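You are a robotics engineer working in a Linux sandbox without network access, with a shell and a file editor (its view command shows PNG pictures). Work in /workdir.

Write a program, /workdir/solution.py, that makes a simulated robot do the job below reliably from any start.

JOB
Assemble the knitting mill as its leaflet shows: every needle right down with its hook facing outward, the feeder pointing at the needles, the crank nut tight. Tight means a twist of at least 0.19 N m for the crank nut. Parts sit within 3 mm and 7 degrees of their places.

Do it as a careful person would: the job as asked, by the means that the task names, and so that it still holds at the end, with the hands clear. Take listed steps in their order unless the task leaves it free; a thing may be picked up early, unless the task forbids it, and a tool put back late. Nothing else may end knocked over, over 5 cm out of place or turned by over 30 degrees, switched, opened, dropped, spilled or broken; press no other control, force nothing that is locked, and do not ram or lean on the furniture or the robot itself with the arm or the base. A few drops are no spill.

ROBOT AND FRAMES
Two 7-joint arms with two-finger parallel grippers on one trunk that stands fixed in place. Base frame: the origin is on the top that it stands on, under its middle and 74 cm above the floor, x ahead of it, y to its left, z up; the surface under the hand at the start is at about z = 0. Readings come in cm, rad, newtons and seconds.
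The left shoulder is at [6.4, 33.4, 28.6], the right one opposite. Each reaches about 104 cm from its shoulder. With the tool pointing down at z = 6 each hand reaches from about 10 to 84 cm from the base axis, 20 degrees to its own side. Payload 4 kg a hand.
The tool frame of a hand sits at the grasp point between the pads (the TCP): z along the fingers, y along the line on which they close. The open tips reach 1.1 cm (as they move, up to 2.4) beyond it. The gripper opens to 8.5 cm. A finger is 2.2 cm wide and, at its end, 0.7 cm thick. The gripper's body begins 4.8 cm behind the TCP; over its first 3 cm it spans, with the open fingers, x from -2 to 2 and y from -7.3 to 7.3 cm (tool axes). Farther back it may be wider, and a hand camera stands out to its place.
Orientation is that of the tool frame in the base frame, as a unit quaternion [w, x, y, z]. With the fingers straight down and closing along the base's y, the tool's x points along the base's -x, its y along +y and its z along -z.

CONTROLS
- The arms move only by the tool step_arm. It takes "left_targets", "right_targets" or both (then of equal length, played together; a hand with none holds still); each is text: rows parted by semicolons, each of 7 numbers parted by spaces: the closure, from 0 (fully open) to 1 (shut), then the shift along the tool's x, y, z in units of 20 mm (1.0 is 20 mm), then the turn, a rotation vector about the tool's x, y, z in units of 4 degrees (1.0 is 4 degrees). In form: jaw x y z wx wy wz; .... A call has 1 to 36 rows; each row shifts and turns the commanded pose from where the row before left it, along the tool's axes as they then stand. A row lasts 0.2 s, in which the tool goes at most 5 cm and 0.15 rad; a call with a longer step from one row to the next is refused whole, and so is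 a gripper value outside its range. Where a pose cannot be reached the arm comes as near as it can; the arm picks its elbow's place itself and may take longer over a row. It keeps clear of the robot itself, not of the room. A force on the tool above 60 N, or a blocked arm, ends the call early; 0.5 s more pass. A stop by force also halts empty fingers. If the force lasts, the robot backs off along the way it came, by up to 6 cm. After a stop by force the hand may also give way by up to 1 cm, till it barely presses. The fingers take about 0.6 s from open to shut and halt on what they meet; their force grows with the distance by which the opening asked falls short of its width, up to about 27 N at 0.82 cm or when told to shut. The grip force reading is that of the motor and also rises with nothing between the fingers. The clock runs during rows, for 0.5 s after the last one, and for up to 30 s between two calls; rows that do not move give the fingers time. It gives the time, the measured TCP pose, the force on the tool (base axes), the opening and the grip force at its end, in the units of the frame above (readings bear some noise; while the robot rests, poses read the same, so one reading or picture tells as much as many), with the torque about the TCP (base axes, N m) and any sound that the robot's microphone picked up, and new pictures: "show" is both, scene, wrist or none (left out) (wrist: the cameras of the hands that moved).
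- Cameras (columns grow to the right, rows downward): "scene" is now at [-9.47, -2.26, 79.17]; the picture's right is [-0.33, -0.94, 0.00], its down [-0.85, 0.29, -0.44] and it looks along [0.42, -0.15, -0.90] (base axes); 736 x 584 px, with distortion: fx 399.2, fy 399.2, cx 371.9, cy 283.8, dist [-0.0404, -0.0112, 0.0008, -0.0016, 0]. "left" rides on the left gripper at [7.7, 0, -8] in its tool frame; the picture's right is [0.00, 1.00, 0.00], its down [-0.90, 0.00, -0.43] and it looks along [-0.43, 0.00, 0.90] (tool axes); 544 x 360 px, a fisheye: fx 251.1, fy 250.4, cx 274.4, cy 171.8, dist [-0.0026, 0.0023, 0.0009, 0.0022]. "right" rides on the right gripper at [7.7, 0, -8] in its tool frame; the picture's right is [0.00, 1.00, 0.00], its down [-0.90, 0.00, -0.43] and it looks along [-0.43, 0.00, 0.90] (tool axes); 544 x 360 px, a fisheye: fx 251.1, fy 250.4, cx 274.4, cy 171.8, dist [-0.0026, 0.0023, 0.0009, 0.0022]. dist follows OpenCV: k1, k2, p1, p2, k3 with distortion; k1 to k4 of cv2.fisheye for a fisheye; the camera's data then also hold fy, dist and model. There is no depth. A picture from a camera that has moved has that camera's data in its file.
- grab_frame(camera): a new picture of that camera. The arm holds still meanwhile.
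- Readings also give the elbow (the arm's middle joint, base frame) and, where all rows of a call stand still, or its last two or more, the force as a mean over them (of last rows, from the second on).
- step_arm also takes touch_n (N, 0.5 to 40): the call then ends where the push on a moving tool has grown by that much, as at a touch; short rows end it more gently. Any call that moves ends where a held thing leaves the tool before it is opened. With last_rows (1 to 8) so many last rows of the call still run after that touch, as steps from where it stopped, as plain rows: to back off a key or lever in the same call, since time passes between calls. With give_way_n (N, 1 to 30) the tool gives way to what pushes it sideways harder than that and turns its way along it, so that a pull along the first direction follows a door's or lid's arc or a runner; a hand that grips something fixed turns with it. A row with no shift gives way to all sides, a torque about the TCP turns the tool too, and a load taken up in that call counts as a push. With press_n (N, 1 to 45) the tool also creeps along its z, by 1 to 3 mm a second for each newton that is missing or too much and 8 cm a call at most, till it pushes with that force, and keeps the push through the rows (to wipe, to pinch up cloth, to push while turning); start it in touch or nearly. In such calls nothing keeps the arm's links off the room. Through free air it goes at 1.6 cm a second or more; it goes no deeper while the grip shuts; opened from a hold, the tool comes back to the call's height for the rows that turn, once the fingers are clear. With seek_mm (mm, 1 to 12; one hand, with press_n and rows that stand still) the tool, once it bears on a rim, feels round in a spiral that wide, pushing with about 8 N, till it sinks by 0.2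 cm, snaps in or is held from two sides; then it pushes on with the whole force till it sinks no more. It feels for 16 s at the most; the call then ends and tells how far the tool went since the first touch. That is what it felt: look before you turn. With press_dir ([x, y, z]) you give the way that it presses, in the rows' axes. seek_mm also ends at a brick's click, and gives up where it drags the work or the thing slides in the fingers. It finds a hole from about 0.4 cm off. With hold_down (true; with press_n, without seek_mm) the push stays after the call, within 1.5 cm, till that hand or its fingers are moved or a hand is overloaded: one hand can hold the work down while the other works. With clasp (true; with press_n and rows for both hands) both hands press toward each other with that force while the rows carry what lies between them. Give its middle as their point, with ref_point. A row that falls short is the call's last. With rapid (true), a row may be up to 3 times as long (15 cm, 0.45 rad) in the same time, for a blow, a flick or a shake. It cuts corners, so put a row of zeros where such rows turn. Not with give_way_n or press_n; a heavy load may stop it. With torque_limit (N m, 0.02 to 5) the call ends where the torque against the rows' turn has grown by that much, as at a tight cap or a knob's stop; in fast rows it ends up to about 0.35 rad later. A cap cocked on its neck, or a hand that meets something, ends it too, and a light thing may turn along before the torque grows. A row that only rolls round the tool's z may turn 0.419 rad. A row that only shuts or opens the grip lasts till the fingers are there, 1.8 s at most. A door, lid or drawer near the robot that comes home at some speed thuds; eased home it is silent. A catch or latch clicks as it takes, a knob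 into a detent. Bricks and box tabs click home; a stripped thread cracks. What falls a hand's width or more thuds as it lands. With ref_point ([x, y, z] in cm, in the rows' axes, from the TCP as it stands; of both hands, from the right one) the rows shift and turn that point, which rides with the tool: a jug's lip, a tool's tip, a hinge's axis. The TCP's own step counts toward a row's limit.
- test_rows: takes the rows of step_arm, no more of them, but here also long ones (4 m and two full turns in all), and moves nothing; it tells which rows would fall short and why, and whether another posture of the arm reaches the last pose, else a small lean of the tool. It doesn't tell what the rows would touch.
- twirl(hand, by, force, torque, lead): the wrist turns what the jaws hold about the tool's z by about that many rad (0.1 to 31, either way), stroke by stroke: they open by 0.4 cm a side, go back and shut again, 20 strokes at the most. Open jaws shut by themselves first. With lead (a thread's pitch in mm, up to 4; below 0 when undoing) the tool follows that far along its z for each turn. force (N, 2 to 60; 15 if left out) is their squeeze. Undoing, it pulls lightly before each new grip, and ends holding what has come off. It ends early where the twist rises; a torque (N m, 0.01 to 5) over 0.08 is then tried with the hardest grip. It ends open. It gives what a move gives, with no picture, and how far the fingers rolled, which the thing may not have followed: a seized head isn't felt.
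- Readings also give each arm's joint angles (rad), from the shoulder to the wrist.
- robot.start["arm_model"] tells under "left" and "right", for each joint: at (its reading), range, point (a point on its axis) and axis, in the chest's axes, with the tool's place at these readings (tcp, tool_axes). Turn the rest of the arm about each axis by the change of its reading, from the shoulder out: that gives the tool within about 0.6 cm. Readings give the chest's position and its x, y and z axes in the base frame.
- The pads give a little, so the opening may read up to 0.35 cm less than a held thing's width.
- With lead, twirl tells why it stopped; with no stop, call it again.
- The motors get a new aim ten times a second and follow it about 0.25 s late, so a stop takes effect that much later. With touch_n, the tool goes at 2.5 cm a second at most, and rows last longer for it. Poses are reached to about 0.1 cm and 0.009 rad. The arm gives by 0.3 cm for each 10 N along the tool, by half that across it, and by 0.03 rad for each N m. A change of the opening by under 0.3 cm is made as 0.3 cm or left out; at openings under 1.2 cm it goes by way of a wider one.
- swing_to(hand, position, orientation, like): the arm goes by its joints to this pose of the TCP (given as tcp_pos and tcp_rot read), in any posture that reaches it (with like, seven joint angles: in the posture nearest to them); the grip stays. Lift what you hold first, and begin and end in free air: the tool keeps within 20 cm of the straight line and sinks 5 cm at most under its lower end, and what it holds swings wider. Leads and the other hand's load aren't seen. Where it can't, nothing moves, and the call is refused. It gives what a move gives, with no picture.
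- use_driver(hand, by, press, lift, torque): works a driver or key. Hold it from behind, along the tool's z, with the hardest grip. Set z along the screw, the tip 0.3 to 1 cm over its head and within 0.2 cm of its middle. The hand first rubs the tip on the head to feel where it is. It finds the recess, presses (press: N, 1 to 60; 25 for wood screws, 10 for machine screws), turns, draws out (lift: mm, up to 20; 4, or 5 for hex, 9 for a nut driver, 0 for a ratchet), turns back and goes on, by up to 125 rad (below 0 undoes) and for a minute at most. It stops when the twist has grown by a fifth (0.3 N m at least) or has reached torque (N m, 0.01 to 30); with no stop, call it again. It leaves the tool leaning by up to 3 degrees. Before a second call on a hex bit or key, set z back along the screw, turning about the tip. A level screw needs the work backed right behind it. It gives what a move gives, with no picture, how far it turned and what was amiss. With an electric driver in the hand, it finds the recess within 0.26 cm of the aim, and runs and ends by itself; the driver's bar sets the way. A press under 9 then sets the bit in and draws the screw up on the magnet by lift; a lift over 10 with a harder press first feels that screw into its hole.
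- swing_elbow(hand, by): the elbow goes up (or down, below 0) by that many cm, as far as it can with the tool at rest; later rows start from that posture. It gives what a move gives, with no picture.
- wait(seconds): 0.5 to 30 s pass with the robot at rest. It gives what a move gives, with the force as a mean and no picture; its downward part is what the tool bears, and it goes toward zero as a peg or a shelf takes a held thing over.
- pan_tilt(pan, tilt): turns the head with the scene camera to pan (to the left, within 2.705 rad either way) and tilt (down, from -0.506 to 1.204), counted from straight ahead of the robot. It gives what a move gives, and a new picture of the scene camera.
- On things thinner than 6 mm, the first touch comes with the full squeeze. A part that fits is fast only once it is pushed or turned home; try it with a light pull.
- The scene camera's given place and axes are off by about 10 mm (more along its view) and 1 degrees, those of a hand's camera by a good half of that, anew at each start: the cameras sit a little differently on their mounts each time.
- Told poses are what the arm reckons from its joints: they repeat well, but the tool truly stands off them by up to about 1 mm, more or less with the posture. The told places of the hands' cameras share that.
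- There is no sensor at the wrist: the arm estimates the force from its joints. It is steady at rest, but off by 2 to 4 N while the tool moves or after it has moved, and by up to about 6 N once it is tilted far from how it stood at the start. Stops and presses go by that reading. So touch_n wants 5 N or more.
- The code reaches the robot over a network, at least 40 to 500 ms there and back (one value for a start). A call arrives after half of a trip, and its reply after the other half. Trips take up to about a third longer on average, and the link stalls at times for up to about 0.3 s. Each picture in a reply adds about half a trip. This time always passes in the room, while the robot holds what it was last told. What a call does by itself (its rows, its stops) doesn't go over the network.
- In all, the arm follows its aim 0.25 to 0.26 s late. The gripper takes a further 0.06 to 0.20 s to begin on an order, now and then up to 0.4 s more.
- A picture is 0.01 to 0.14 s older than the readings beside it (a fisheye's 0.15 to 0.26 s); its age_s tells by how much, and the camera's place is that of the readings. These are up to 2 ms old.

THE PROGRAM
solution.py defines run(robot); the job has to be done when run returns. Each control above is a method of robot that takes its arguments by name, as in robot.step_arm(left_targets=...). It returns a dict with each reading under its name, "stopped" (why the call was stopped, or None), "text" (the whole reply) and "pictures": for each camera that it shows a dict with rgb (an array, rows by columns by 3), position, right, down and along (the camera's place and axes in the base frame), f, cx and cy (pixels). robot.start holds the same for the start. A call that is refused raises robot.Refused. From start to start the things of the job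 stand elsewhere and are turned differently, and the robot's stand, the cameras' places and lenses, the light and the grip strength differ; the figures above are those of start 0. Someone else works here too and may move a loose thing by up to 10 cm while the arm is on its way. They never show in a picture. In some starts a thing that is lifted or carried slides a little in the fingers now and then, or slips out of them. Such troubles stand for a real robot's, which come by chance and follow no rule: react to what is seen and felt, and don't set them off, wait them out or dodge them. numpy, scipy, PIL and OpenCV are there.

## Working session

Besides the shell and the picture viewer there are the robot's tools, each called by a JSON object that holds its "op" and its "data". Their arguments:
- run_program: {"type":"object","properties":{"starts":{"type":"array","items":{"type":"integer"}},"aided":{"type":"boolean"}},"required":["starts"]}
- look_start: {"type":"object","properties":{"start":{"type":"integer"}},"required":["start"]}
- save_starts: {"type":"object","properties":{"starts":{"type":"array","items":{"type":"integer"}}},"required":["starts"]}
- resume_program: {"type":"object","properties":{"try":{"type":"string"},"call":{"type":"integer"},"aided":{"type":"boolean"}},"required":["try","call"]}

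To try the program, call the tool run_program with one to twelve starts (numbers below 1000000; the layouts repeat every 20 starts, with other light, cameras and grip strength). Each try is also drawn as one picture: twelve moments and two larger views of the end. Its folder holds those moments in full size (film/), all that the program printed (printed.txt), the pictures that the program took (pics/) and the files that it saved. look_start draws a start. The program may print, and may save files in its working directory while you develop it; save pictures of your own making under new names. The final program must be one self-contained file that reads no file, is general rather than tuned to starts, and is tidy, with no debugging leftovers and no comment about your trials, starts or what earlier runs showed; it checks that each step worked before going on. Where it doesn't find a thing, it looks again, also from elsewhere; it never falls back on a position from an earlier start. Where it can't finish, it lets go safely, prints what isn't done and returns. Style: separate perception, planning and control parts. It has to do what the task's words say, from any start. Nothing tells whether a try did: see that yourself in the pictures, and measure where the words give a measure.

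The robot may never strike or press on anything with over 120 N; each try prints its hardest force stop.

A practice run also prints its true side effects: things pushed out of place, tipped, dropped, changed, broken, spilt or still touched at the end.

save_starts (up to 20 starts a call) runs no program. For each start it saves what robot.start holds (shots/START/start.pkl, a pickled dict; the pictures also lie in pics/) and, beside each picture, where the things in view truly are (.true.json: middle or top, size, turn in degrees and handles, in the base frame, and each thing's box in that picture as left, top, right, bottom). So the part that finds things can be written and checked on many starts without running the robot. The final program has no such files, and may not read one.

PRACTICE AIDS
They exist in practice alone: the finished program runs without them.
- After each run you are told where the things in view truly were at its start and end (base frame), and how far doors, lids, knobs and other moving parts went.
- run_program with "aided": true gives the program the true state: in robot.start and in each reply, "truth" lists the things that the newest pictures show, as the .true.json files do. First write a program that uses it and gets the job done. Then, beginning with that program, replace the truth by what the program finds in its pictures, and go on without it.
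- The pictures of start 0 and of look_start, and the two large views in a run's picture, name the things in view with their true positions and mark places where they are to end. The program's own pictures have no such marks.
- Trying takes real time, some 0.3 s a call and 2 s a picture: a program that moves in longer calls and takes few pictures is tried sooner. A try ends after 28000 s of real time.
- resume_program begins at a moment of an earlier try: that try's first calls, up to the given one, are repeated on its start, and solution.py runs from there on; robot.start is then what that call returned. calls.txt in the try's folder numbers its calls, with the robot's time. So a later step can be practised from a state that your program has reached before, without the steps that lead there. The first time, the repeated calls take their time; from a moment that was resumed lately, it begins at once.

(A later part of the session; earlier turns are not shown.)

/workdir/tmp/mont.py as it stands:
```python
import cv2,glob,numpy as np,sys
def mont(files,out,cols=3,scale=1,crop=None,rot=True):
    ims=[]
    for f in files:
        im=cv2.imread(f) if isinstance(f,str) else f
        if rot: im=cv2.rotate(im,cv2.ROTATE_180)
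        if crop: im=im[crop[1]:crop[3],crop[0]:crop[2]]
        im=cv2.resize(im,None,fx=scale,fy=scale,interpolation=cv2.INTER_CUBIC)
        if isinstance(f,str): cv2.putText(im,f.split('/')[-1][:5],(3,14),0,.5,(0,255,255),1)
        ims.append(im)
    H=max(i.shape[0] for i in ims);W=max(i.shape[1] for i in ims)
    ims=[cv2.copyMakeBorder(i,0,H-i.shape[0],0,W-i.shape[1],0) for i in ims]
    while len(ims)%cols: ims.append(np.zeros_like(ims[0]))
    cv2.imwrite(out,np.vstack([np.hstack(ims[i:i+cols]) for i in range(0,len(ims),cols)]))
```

```bash
cd /workdir && cat src/d_planning.py src/e_control.py; cat tmp/dev.py
```

```text
# ======================================================================================
# Planning
# ======================================================================================

Grasp = namedtuple("Grasp", "tool contact width effort")
Plan = namedtuple("Plan", "cost arm grasp seat")
Obstacles = namedtuple("Obstacles", "things robot")

TAKING_GAP = 1.2
RELEASING_GAP = 0.62


class Chain:
    """An arm's joints."""

    def __init__(self, model, chest):
        self.rest, self.limits = np.array(model["at"]), np.array(model["range"])
        self.points = apply(chest, model["point"])
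        self.axes = unit(np.array(model["axis"]) @ chest[:3, :3].T)
        self.tool = chest @ from_axes(model["tool_axes"], model["tcp"])
        self.shoulder = self.points[1]

    def forward(self, joints):
        """The tool's pose, and a point on each joint's axis with its direction."""
        rotation, offset, points, axes = np.eye(3), np.zeros(3), [], []
        for point, axis, angle in zip(self.points, self.axes, joints - self.rest):
            points.append(rotation @ point + offset)
            axes.append(rotation @ axis)
            rotation = rotation @ cv2.Rodrigues(angle * axis)[0]
            offset = points[-1] - rotation @ point
        moved = pose(offset)
        moved[:3, :3] = rotation
        return moved @ self.tool, np.array(points), np.array(axes)

    def upright(self, tool):
        """Joint angles with the elbow on top that come roughly to a pose."""
        joints = np.array([0, 0.4, 0, 1.6, 0, 1.14, 0])
        _, points, axes = self.forward(joints)
        now, then = points[5] - points[0], apply(tool, [0, 0, -31]) - points[0]
        joints[0] = np.arctan2(np.cross(now, then)[2], now[:2] @ then[:2]) * axes[0, 2]
        joints[6] = np.radians(yaw_of(tool @ inverse(self.forward(joints)[0]))) * axes[6, 2]
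        return joints

    def solve(self, tool, near=None):
        """Joint angles for a pose: near given ones, else with the elbow on top. None if there are
        none well within the joints' ranges."""
        joints = self.upright(tool) if near is None else np.array(near, float)
        free = [0, 1, 3, 4, 5, 6] if near is None else list(range(7))
        for _ in range(20):
            frame, points, axes = self.forward(joints)
            rotation = cv2.Rodrigues(tool[:3, :3] @ frame[:3, :3].T)[0].ravel()
            error = np.r_[tool[:3, 3] - frame[:3, 3], 30 * rotation]
            if np.abs(error).max() < 0.05:
                joints = wrap(joints, 2 * np.pi)
                return joints if self.spare(joints).min() > 0.05 else None
            slopes = np.c_[np.cross(axes, frame[:3, 3] - points), 30 * axes].T[:, free]
            step = slopes.T @ np.linalg.solve(slopes @ slopes.T + np.eye(6), error)
            joints[free] += step * min(1.0, 0.6 / np.abs(step).max())
        return None

    def spare(self, joints):
        return np.minimum(joints - self.limits[:, 0], self.limits[:, 1] - joints)

    def bodies(self, joints, opening):
        tool, points, _ = self.forward(joints)
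        return [*hand(tool, opening), link(points[1], points[3]), link(points[3], points[5])]


def gap(first, second, enough=4.0):
    """The room between two bodies, negative where they overlap."""
    middles = [apply(place, part.middle) for part, place in (first, second)]
    if np.linalg.norm(middles[0] - middles[1]) > first.part.radius + second.part.radius + enough:
        return enough
    for (part, place), (other, where) in ((first, second), (second, first)):
        points = apply(inverse(where) @ place, part.cloud)
        points = points[((points - other.middle) ** 2).sum(1) < (other.radius + enough) ** 2]
        if len(points):
            enough = min(enough, -other.depth(points).max())
    return enough


def room(bodies, obstacles):
    return min((gap(body, obstacle) for body, obstacle in product(bodies, obstacles)), default=4.0)


def raised(frame, by):
    return shift(z=by) @ frame


def strain(arm, tool, opening, obstacles):
    """How awkward it is to bring the hand straight down to a pose (inf if it can't be done), and
    the joint angles there."""
    joints = arm.chain.solve(tool)
    if joints is None or arm.chain.solve(raised(tool, 8), joints) is None:
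        return np.inf, joints
    least = np.inf
    for rise in (0, 2.5, 7):
        tips, wrist = hand(raised(tool, rise), opening)
        least = min(least, room([wrist], obstacles.things), room([tips, wrist], obstacles.robot))
        if least < 0.8 or room([tips], obstacles.things) < 0.06:
            return np.inf, joints
    tightness = np.maximum(1 - arm.chain.spare(joints) / 0.25, 0).sum()
    reach = np.linalg.norm(tool[:2, 3] - arm.chain.shoulder[:2])
    return tightness + max(3 - least, 0) + reach / 30, joints


def grasps(part, leans):
    """The tool's poses in the part's frame that hold it."""
    for grip, flip, lean in product(part.pinches, (0, 180), leans):
        contact = grip.frame @ turn(z=flip) @ turn(y=lean)
        bite = (grip.bite - 1.1 * abs(np.sin(np.radians(lean)))) / np.cos(np.radians(lean))
        tool = contact @ shift(z=bite - tip_reach(grip.width))
        yield Grasp(tool, contact, grip.width, grip.effort + abs(lean) / 8)


def best_plan(body, seats, options):
    """The easiest way to take a body to one of the seats. Each option is an arm with a grasp, the
    cost of choosing them and what is in that arm's way."""
    best = Plan(np.inf, None, None, None)
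    order = sorted(range(len(seats)), key=lambda index: angle_between(body.place, seats[index]))
    for effort, arm, grasp, obstacles in sorted(options, key=lambda option: option[0]):
        if effort + 1.5 >= best.cost:
            break
        around = Obstacles([*obstacles.things, body], obstacles.robot)
        cost, before = strain(arm, body.place @ grasp.tool, grasp.width + TAKING_GAP, around)
        for index in order:
            if effort + cost + 0.8 + angle_between(body.place, seats[index]) / 150 >= best.cost:
                break
            more, after = strain(arm, seats[index] @ grasp.tool, grasp.width + RELEASING_GAP, obstacles)
            if more < np.inf:
                total = effort + cost + more + np.abs(after - before).max() / 2.6
                best = min(best, Plan(total, arm, grasp, index), key=lambda plan: plan.cost)
    return best if best.arm else None


def carried(tool, opening, load):
    return hand(tool, opening) + ([Body(load.part, tool @ load.place)] if load else [])


def crossing(arm, target, obstacles):
    """The poses above the hand and above the target between which the joints can swing freely,
    and the joint angles at the second; None if there is no such height."""
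    everything = obstacles.things + obstacles.robot
    for height in (0, *range(12, 46, 3)):
        ends = [raised(end, max(height - end[2, 3], 0)) for end in (arm.aim, target)]
        first, last = arm.chain.solve(ends[0], arm.joints), arm.chain.solve(ends[1])
        first = arm.joints if first is None and height <= arm.aim[2, 3] else first
        if first is None or last is None:
            continue
        count = 3 + int(np.abs(last - first).max() / 0.1)
        tools = [arm.chain.forward(joints)[0] for joints in np.linspace(first, last, count)]
        coarse_to_fine = tools[::4] + tools[2::4] + tools[1::2]
        if all(room(carried(tool, arm.opening, arm.load), everything) > 1.2 for tool in coarse_to_fine):
            return *ends, last
    return None


def looking_at(point, yaw, away):
    """The tool's pose, pointing down, whose camera has a point in clear view from so far away."""
    return pose(point, yaw) @ DOWN @ shift(0.26 * away - 7.7, 0, 8 - 0.97 * away)


def vantage(arm, point, away, obstacles):
    """A pose from which the arm can look at a point, with the least turn of its joints."""
    choices = []
    for yaw in range(0, 360, 45):
        tool = looking_at(point, yaw, away)
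        joints = arm.chain.solve(tool)
        if joints is not None and room(hand(tool, arm.opening), obstacles.things + obstacles.robot) > 2:
            choices.append((np.abs(joints - arm.joints).max(), yaw, tool))
    return min(choices)[2] if choices else None


def hover(arm, goal, host, focus, clearance, obstacles):
    """The pose near a goal from which the camera sees enough of the host, around a focus, past
    the held part. It lies at least the clearance above the goal."""
    marks = apply(host.place, host.part.edges(apply(inverse(host.place), focus + 20 * UP), 0.25)[0])
    marks = marks[np.argsort(np.linalg.norm(marks - focus, axis=1))[:150]]
    backward = unit(-goal[:3, 0] * [1, 1, 0])
    choices = []
    for back, rise in product((0, 2.5, 5, 8), (0, 2, 5)):
        tool = pose(back * backward) @ raised(goal, clearance + rise)
        bodies = carried(tool, arm.opening, arm.load)
        if back and (room(bodies, obstacles.things + obstacles.robot) < 0.6
                     or arm.chain.solve(tool) is None):
            continue
        eye = (tool @ arm.mount)[:3, 3]
        open_view = unhidden(marks, eye, obstacles.things)
        share = unhidden(marks[open_view], eye, bodies[::2], 0.1).sum() / max(open_view.sum(), 1)
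        choices.append((10 * max(0.7 - share, 0) + (back + rise) / 10, back, rise, tool))
    return min(choices)[3]


# ======================================================================================
# Control
# ======================================================================================

OPENINGS = (0, 0.85, 1.31, 1.73, 2.53, 3.4, 4.23, 5.91, 8.5)
CLOSURES = (1, 0.9, 0.85, 0.8, 0.7, 0.6, 0.5, 0.3, 0)
GIVE = 0.03  # cm for each newton along the tool


class Setback(Exception):
    """Something went wrong that another try may mend."""


class Arm:
    """One arm. Rows are steps from the commanded pose, so that pose is kept here as the aim."""

    def __init__(self, robot, side):
        start = robot.start
        self.robot, self.side, self.reading = robot, side, start
        chest = from_axes(start["chest axes"], start["chest position"])
        self.chain = Chain(start["arm_model"][side], chest)
        self.told_mount = inverse(self.chain.tool) @ told_camera(start["pictures"][side])
        self.mount = self.told_mount
        self.aim = self.measured
        self.closure = np.interp(self.opening, OPENINGS, CLOSURES)
        self.load, self.width = None, 0.0

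    def read(self, name):
        return np.array(self.reading[f"{self.side}_{name}"], float)

    @property
    def measured(self):
        frame = pose(self.read("tcp_pos"))
        frame[:3, :3] = Rotation.from_quat(np.roll(self.read("tcp_rot"), -1)).as_matrix()
        return frame

    @property
    def joints(self):
        return self.read("joint angles")

    @property
    def opening(self):
        return max(float(self.read("opening")), 0.0)

    def look(self):
        picture = self.robot.grab_frame(camera=self.side)["pictures"][self.side]
        tool = told_camera(picture) @ inverse(self.told_mount)
        tool[:3, 3] = self.read("tcp_pos")
        return View(picture, tool @ self.mount, hand(tool, self.opening)[0])

    def call(self, method, **arguments):
        """Runs a control, and notices when the load is gone. Returns why it stopped, if it did."""
        try:
            self.reading = method(**arguments)
        except self.robot.Refused as refusal:
            raise Setback(f"the {self.side} arm refused a move: {refusal}") from None
        stopped = self.reading["stopped"] or ""
        if self.load and ("left the tool" in stopped or self.opening < self.width - 0.4):
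            name, self.load, self.aim = self.load.part.name, None, self.measured
            raise Setback(f"the {name} slipped out of the fingers")
        return stopped

    def play(self, steps, **options):
        rows = [[self.closure, *step[:3] / 2, *step[3:] / 4] for step in steps]
        text = "; ".join(" ".join(f"{value:.5f}" for value in row) for row in rows)
        return self.call(self.robot.step_arm, **{f"{self.side}_targets": text}, **options)

    def follow(self, target, stride, **options):
        """Goes straight toward a pose. Returns whether a touch ended it."""
        start, change = self.aim, untwist(inverse(self.aim) @ target)
        count = 1 + int(max(np.linalg.norm(change[:3]) / stride, np.linalg.norm(change[3:]) / 6))
        path = [start @ twist(change * share) for share in np.linspace(0, 1, count + 1)]
        steps = [untwist(inverse(a) @ b) for a, b in zip(path, path[1:])] + [np.zeros(6)]
        for first in range(0, len(steps), 36):
            stopped = self.play(steps[first:first + 36], **options)
            if "as much as was asked" in stopped:
                gone = untwist(inverse(start) @ self.measured)[:3]
                self.aim = start @ twist(change * (gone @ change[:3]) / (change[:3] @ change[:3] + 1e-9))
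                return True
            if stopped:
                self.aim = self.measured
                raise Setback(f"the {self.side} arm {stopped}")
        self.aim = target
        return False

    def move(self, target):
        """Goes straight through free air."""
        for _ in range(2):
            if distance(self.aim, target) < 0.02 and angle_between(self.aim, target) < 0.2:
                return
            self.follow(target, 2.0 if self.load else 3.0)
            miss = self.measured[:3, 3] - target[:3, 3]
            self.aim = pose(np.where(np.abs(miss) > 0.16, miss, 0)) @ target
            if angle_between(self.measured, target) > 1.2:
                self.aim = self.measured
        if distance(self.aim, target) > 0.5:
            raise Setback(f"the {self.side} arm fell short of a pose")

    def feel(self, target, stride=0.5, force=8):
        """Goes slowly toward a pose. Returns whether it met something on the way."""
        return self.follow(target, stride, touch_n=force)

    def swing(self, target, joints):
        quaternion = np.roll(Rotation.from_matrix(target[:3, :3]).as_quat(), 1)
        stopped = self.call(self.robot.swing_to, hand=self.side, position=target[:3, 3].tolist(),
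                            orientation=quaternion.tolist(), like=joints.tolist())
        self.aim = target
        if stopped or distance(self.measured, target) > 0.5:
            self.aim = self.measured
            raise Setback(f"the {self.side} arm did not finish a swing: {stopped}")

    def press(self, force, rows=6, seek_mm=None):
        """Pushes straight down, and with seek_mm feels round for a hole."""
        options = {"press_n": force, "press_dir": (-self.aim[2, :3]).tolist()}
        if seek_mm:
            options["seek_mm"] = seek_mm
        stopped = self.play([np.zeros(6)] * rows, **options)
        height = self.measured[2, 3] - GIVE * max(self.read("force")[2] - 1, 0)
        basis = self.measured if stopped or seek_mm else self.aim
        self.aim = raised(basis, height - basis[2, 3])

    def open_to(self, width):
        self.load = None
        self.closure = np.interp(width, OPENINGS, CLOSURES)
        if abs(self.opening - width) > 0.2:
            self.play([np.zeros(6)])

    def take(self, load, width):
        """Shuts the fingers on a part of this width."""
        self.closure = 1.0
        self.play([np.zeros(6)])
        if not -0.35 < self.opening - width < 0.45:
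            raise Setback(f"the fingers did not close on the {load.part.name}")
        self.load, self.width = load, self.opening

    def screw(self, torque, lead):
        """Turns what the fingers hold clockwise for a while. Returns whether it became tight."""
        self.load = None
        stopped = self.call(self.robot.twirl, hand=self.side, by=25, torque=torque, lead=lead)
        self.aim, self.closure = self.measured, np.interp(self.opening, OPENINGS, CLOSURES)
        return "torque asked" in stopped


import sys,glob,json,pickle,time
sys.path.insert(0,'/workdir/tmp')
for _f in sorted(glob.glob('/workdir/src/[a-f]_*.py')): exec(compile(open(_f).read(),_f,'exec'))
from mont import mont
np.set_printoptions(precision=2,suppress=True,linewidth=160)
MOUNT=from_axes([[0,1,0],[-.9026,0,-.4305],[-.4305,0,.9026]],[7.7,0,-8])
def load_view(f,corr=np.eye(4),opening=8.5):
    c=json.load(open(f.replace('.png','.json'))); c['rgb']=cv2.imread(f)[...,::-1]
    v=View(c,corr)
    if v.fisheye: v.tool=v.told@inverse(MOUNT); v.opening=opening
    return v
def overlay(view,items,zoom=2,box=None):
    im=cv2.resize(np.ascontiguousarray(view.picture['rgb'][...,::-1]),None,fx=zoom,fy=zoom,interpolation=cv2.INTER_CUBIC); allp=[]
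    for part,place,others in items:
        l,a=view.edges(part,place,others)
        if not len(l): continue
        p,n=view.normals(place,l,a); o=view.edge_offsets(p,n,1.5); allp.append(p)
        for u,e in zip(p,o): cv2.circle(im,tuple(np.round((u+.5)*zoom-.5).astype(int)),1,(0,255,0) if abs(e)<.7 else (0,0,255) if np.isfinite(e) else (255,0,255),-1)
    if box and allp:
        p=np.vstack(allp); c=(p.min(0)+p.max(0))/2*zoom
        im=cv2.getRectSubPix(im,(box,box),tuple(np.round(c)+.5))
    return im
def show(p): return '(%.2f %.2f %.2f yaw %.1f tilt %.1f)'%(*p[:3,3],yaw_of(p),tilt_of(p))
def truth(s):
    T={}
    for c in ('scene','left','right'):
        for t in json.load(open(f'/workdir/shots/{s}/pics/000_{c}.true.json'))['things']: T.setdefault(t['name'],t)
    m=T['feeder mast']['centre']; T['disc']=np.array([m[0]-13.9,m[1]-3,4.3]); return T
```

```bash
cd /workdir && cat solution.py; ls runs runs/*/ | head -80; cat tmp/t1.py; cat tmp/mont.py
```

```text
import numpy as np, cv2, pickle, time
from scipy.spatial.transform import Rotation as Rot

def quat_to_mat(q):
    return Rot.from_quat([q[1],q[2],q[3],q[0]]).as_matrix()
def mat_to_quat(R):
    q=Rot.from_matrix(R).as_quat(); return [float(q[3]),float(q[0]),float(q[1]),float(q[2])]
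DOWN=np.diag([-1.,1.,-1.])
def Rz(d): return Rot.from_euler('z',d,degrees=True).as_matrix()
def Ry(d): return Rot.from_euler('y',d,degrees=True).as_matrix()
def Rx(d): return Rot.from_euler('x',d,degrees=True).as_matrix()
def down(yaw=0,pitch=0): return Rz(yaw)@DOWN@Ry(pitch)

class Bot:
    def __init__(s,robot):
        s.r=robot; s.last=robot.start; s.jaw={'left':0.,'right':0.}; s.n=0; s.cmd={h:s.pose(h) for h in s.jaw}
    def pose(s,h):
        return np.array(s.last[h+'_tcp_pos'],float), quat_to_mat(s.last[h+'_tcp_rot'])
    def rows(s,h,p1,R1,jaw,step=3.,turn=.13):
        p0,R0=s.cmd[h]; s.cmd[h]=(p1,R1)
        rv=Rot.from_matrix(R0.T@R1).as_rotvec()
        n=max(1,int(np.ceil(max(np.linalg.norm(p1-p0)/step,np.linalg.norm(rv)/turn))))
        out=[];R=R0
        for i in range(n):
            d=R.T@(p1-p0)/n/2.
            out.append([jaw,*d,*(np.degrees(rv)/n/4)])
            R=R@Rot.from_rotvec(rv/n).as_matrix()
        return out
    def send(s,h,rows,**kw):
        for i in range(0,len(rows),36):
            t='; '.join(' '.join('%.5f'%v for v in r) for r in rows[i:i+36])
            s.last=s.r.step_arm(**{h+'_targets':t},**kw)
            if s.last['stopped'] or 'press_n' in kw: print('STOP',str(s.last['stopped'])[:60]); s.cmd[h]=s.pose(h); break
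        return s.last
    def move(s,h,p,R=None,jaw=None,step=3.,turn=.13,**kw):
        if R is None: R=s.cmd[h][1]
        if jaw is not None: s.jaw[h]=jaw
        p=np.array(p,float)
        r=s.send(h,s.rows(h,p,R,s.jaw[h],step,turn),**kw)
        q,Q=s.pose(h)
        print(h,'t',r['time'],'to',np.round(p,2),'err',np.round(q-p,2),np.round(np.degrees(Rot.from_matrix(Q@R.T).as_rotvec()),2),'F',r[h+'_force'],'op',r[h+'_opening'],r[h+'_ft_torque'])
        return r
    def grip(s,h,jaw):
        s.jaw[h]=jaw
        r=s.send(h,[[jaw,0,0,0,0,0,0]])
        print(h,'grip',jaw,r[h+'_opening'],r[h+'_gripper_force'],r[h+'_force'])
        return r
    def pic(s,c):
        r=s.r.grab_frame(camera=c)
        return r['pictures'][c]
    def cam_at(s,h,c,R,**kw):
        return s.move(h,np.array(c,float)-R@np.array([7.7,0,-8.]),R,**kw)
class Kin:
    def __init__(s,start,h):
        m=start['arm_model'][h]; c=np.array(start['chest position'])
        s.at=np.array(m['at']); s.lim=np.array(m['range']); s.pt=np.array(m['point'])+c
        s.ax=np.array(m['axis']); s.ax/=np.linalg.norm(s.ax,axis=1)[:,None]
        s.tcp=np.array(m['tcp'])+c; s.R=np.array(m['tool_axes']).T
    def fk(s,q):
        R=np.eye(3);t=np.zeros(3);P=[];A=[]
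        for i in range(7):
            P.append(R@s.pt[i]+t);A.append(R@s.ax[i])
            Q=cv2.Rodrigues(s.ax[i]*(q[i]-s.at[i]))[0]
            t=t+R@(s.pt[i]-Q@s.pt[i]);R=R@Q
        return R@s.tcp+t,R@s.R,np.array(P),np.array(A)
    def ik(s,p,R,j3=0.):
        from scipy.optimize import least_squares
        best=None
        az=np.arctan2(p[1]-s.pt[1][1],p[0]-s.pt[1][0])
        for j7 in (-2,0,2):
          for j1 in (az,-az):
            def f(q):
                a,B,_,_=s.fk(q)
                return np.r_[(a-p)/10,Rot.from_matrix(B@R.T).as_rotvec(),.02*(q[2]-j3)]
            r=least_squares(f,[j1,.5,j3,1.5,0,1,j7],bounds=(s.lim[:,0]+.03,s.lim[:,1]-.03))
            if best is None or r.cost<best.cost: best=r
        return best.x,best.cost
def setup(robot):
    b=Bot(robot); b.quiet=False
    K={h:Kin(robot.start,h) for h in ('left','right')}
    def swing(h,p,R):
        q,c=K[h].ik(np.array(p,float),R)
        b.last=robot.swing_to(hand=h,position=[float(v) for v in p],orientation=mat_to_quat(R),like=[float(v) for v in q])
        b.cmd[h]=(np.array(p,float),R)
        print('swing',np.round(q,2),round(c,5),b.last['time'],b.last['stopped'])
    b.swing=swing
    def fine(h,p,R,n=3):
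        for i in range(n):
            b.move(h,p,R)
            if np.abs(b.pose(h)[0]-p).max()<.025: break
    b.fine=fine
    return b
def jaw(w): return float(np.interp(w,[0,.85,1.73,2.53,4.23,5.91,8.5],[1,.9,.8,.7,.5,.3,0]))
def brief(r): print('   |',' | '.join(l for l in r['text'].split('\n') if not l.startswith(('left_','right_','chest','head','time','left joints','right joints'))))
def resync(b,h):
    b.move(h,b.cmd[h][0]+[0,0,.5]); b.cmd[h]=(b.pose(h)[0],b.cmd[h][1])
def run(robot):
    b=Bot(robot); h='right'; R=down(-90); A=np.array
    b.jaw[h]=1
    t=A([32.03+.0,3.69-4.8+.03,0])
    b.cmd[h]=(A([32.11,-1.11,19.4]),R)
    def go(p,**k): return b.send(h,b.rows(h,A(p,float),R,b.jaw[h],step=k.pop('step',3)),**k)
    def st(tag):
        r=b.last; print(tag,r['time'],np.round(b.pose(h)[0]-t,2).tolist(),r['right_force'],r['right_opening'])
    def seek(mm,n=10):
        r=b.send(h,[[1,0,0,0,0,0,0]]*2,press_n=n,seek_mm=mm); st('  seek'); print('   ',[l[-90:] for l in r['text'].split('\n') if 'first touch' in l or 'stopp' in l])
    def regrasp():
        go(b.cmd[h][0]*[1,1,0]+[0,0,15.0],step=.5,touch_n=8); st('  bottom')
        b.jaw[h]=jaw(1.4); b.send(h,[[b.jaw[h],0,0,0,0,0,0]])
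        t0=time.time(); b.last=robot.swing_to(hand=h,position=[*map(float,t[:2]),15.4],orientation=mat_to_quat(R),like=b.last['right_joint angles']); b.cmd[h]=(t+[0,0,15.4],R); st('  swung')
        b.jaw[h]=1; b.send(h,[[1,0,0,0,0,0,0]])
        go(t+[0,0,19.3])
    for mode,d in (('t',[0,0]),('t',[.12,0]),('t',[0,.12]),('t',[0,-.12]),('t',[-.12,.1]),('s',[.2,0]),('s',[0,.2]),('s',[-.15,-.2])):
        go(t+[*d,19.3]); st(f'{mode}{d}')
        if mode=='t':
            r=go(t+[*d,17.9],step=.2,touch_n=12); st('  touch')
        if mode=='s' or b.pose(h)[0][2]>18.2:
            seek(3)
        if b.pose(h)[0][2]>18.2:
            b.pic(h); go(b.cmd[h][0]+[0,0,.6]); b.cmd[h]=(b.pose(h)[0],R); go(t+[0,0,19.3]); seek(4)
            if b.pose(h)[0][2]>18.2: b.pic(h); return
        regrasp()
runs:
002_start2
003_start2
004_start2
005_start2
006_start2
007_start2
008_start2
009_start2

runs/002_start2/:
calls.txt
film
film.png
pics
printed.txt
solution.py

runs/003_start2/:
calls.txt
film
film.png
pics
printed.txt
solution.py

runs/004_start2/:
calls.txt
film
film.png
pics
printed.txt
solution.py

runs/005_start2/:
calls.txt
film
film.png
pics
printed.txt
solution.py

runs/006_start2/:
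calls.txt
film
film.png
pics
printed.txt
solution.py

runs/007_start2/:
calls.txt
film
film.png
pics
printed.txt
solution.py

runs/008_start2/:
calls.txt
film
film.png
pics
printed.txt
solution.py

runs/009_start2/:
calls.txt
film
film.png
pics
printed.txt
solution.py
exec(open('/workdir/tmp/dev.py').read())
ims=[]
for s in range(20):
    T=truth(s); v=load_view(f'shots/{s}/pics/000_scene.png'); sc=Scene(); t=time.time()
    r=find(v,BASE,sc); out=f'{s} {time.time()-t:.1f}s base '+' '.join(f'{np.round(f.place[:3,3]-T["disc"],1)} {yaw_of(f.place):.0f} q{f.quality:.2f}' for f in r)
    if r:
        sc.base=r[0].place; items=[(BASE,sc.base,[])]
        for p in (RACK,HOLDER,RING,CYLINDER,CRANK,NUT,FEEDER):
            r=find(v,p,sc); out+=f' | {p.name[-5:]} '+','.join(f'{f.quality:.2f}' for f in r)
            items+=[(p,f.place,sc.screens()) for f in r[:1]]
        if s in (0,5): ims.append(overlay(v,items,2)[300:900,250:1150])
    print(out,f'{time.time()-t:.1f}s')
mont(ims,'tmp/v007.png',2,1,rot=False)
import cv2,glob,numpy as np,sys
def mont(files,out,cols=3,scale=1,crop=None,rot=True):
    ims=[]
    for f in files:
        im=cv2.imread(f) if isinstance(f,str) else f
        if rot: im=cv2.rotate(im,cv2.ROTATE_180)
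        if crop: im=im[crop[1]:crop[3],crop[0]:crop[2]]
        im=cv2.resize(im,None,fx=scale,fy=scale,interpolation=cv2.INTER_CUBIC)
        if isinstance(f,str): cv2.putText(im,f.split('/')[-1][:5],(3,14),0,.5,(0,255,255),1)
        ims.append(im)
    H=max(i.shape[0] for i in ims);W=max(i.shape[1] for i in ims)
    ims=[cv2.copyMakeBorder(i,0,H-i.shape[0],0,W-i.shape[1],0) for i in ims]
    while len(ims)%cols: ims.append(np.zeros_like(ims[0]))
    cv2.imwrite(out,np.vstack([np.hstack(ims[i:i+cols]) for i in range(0,len(ims),cols)]))
```

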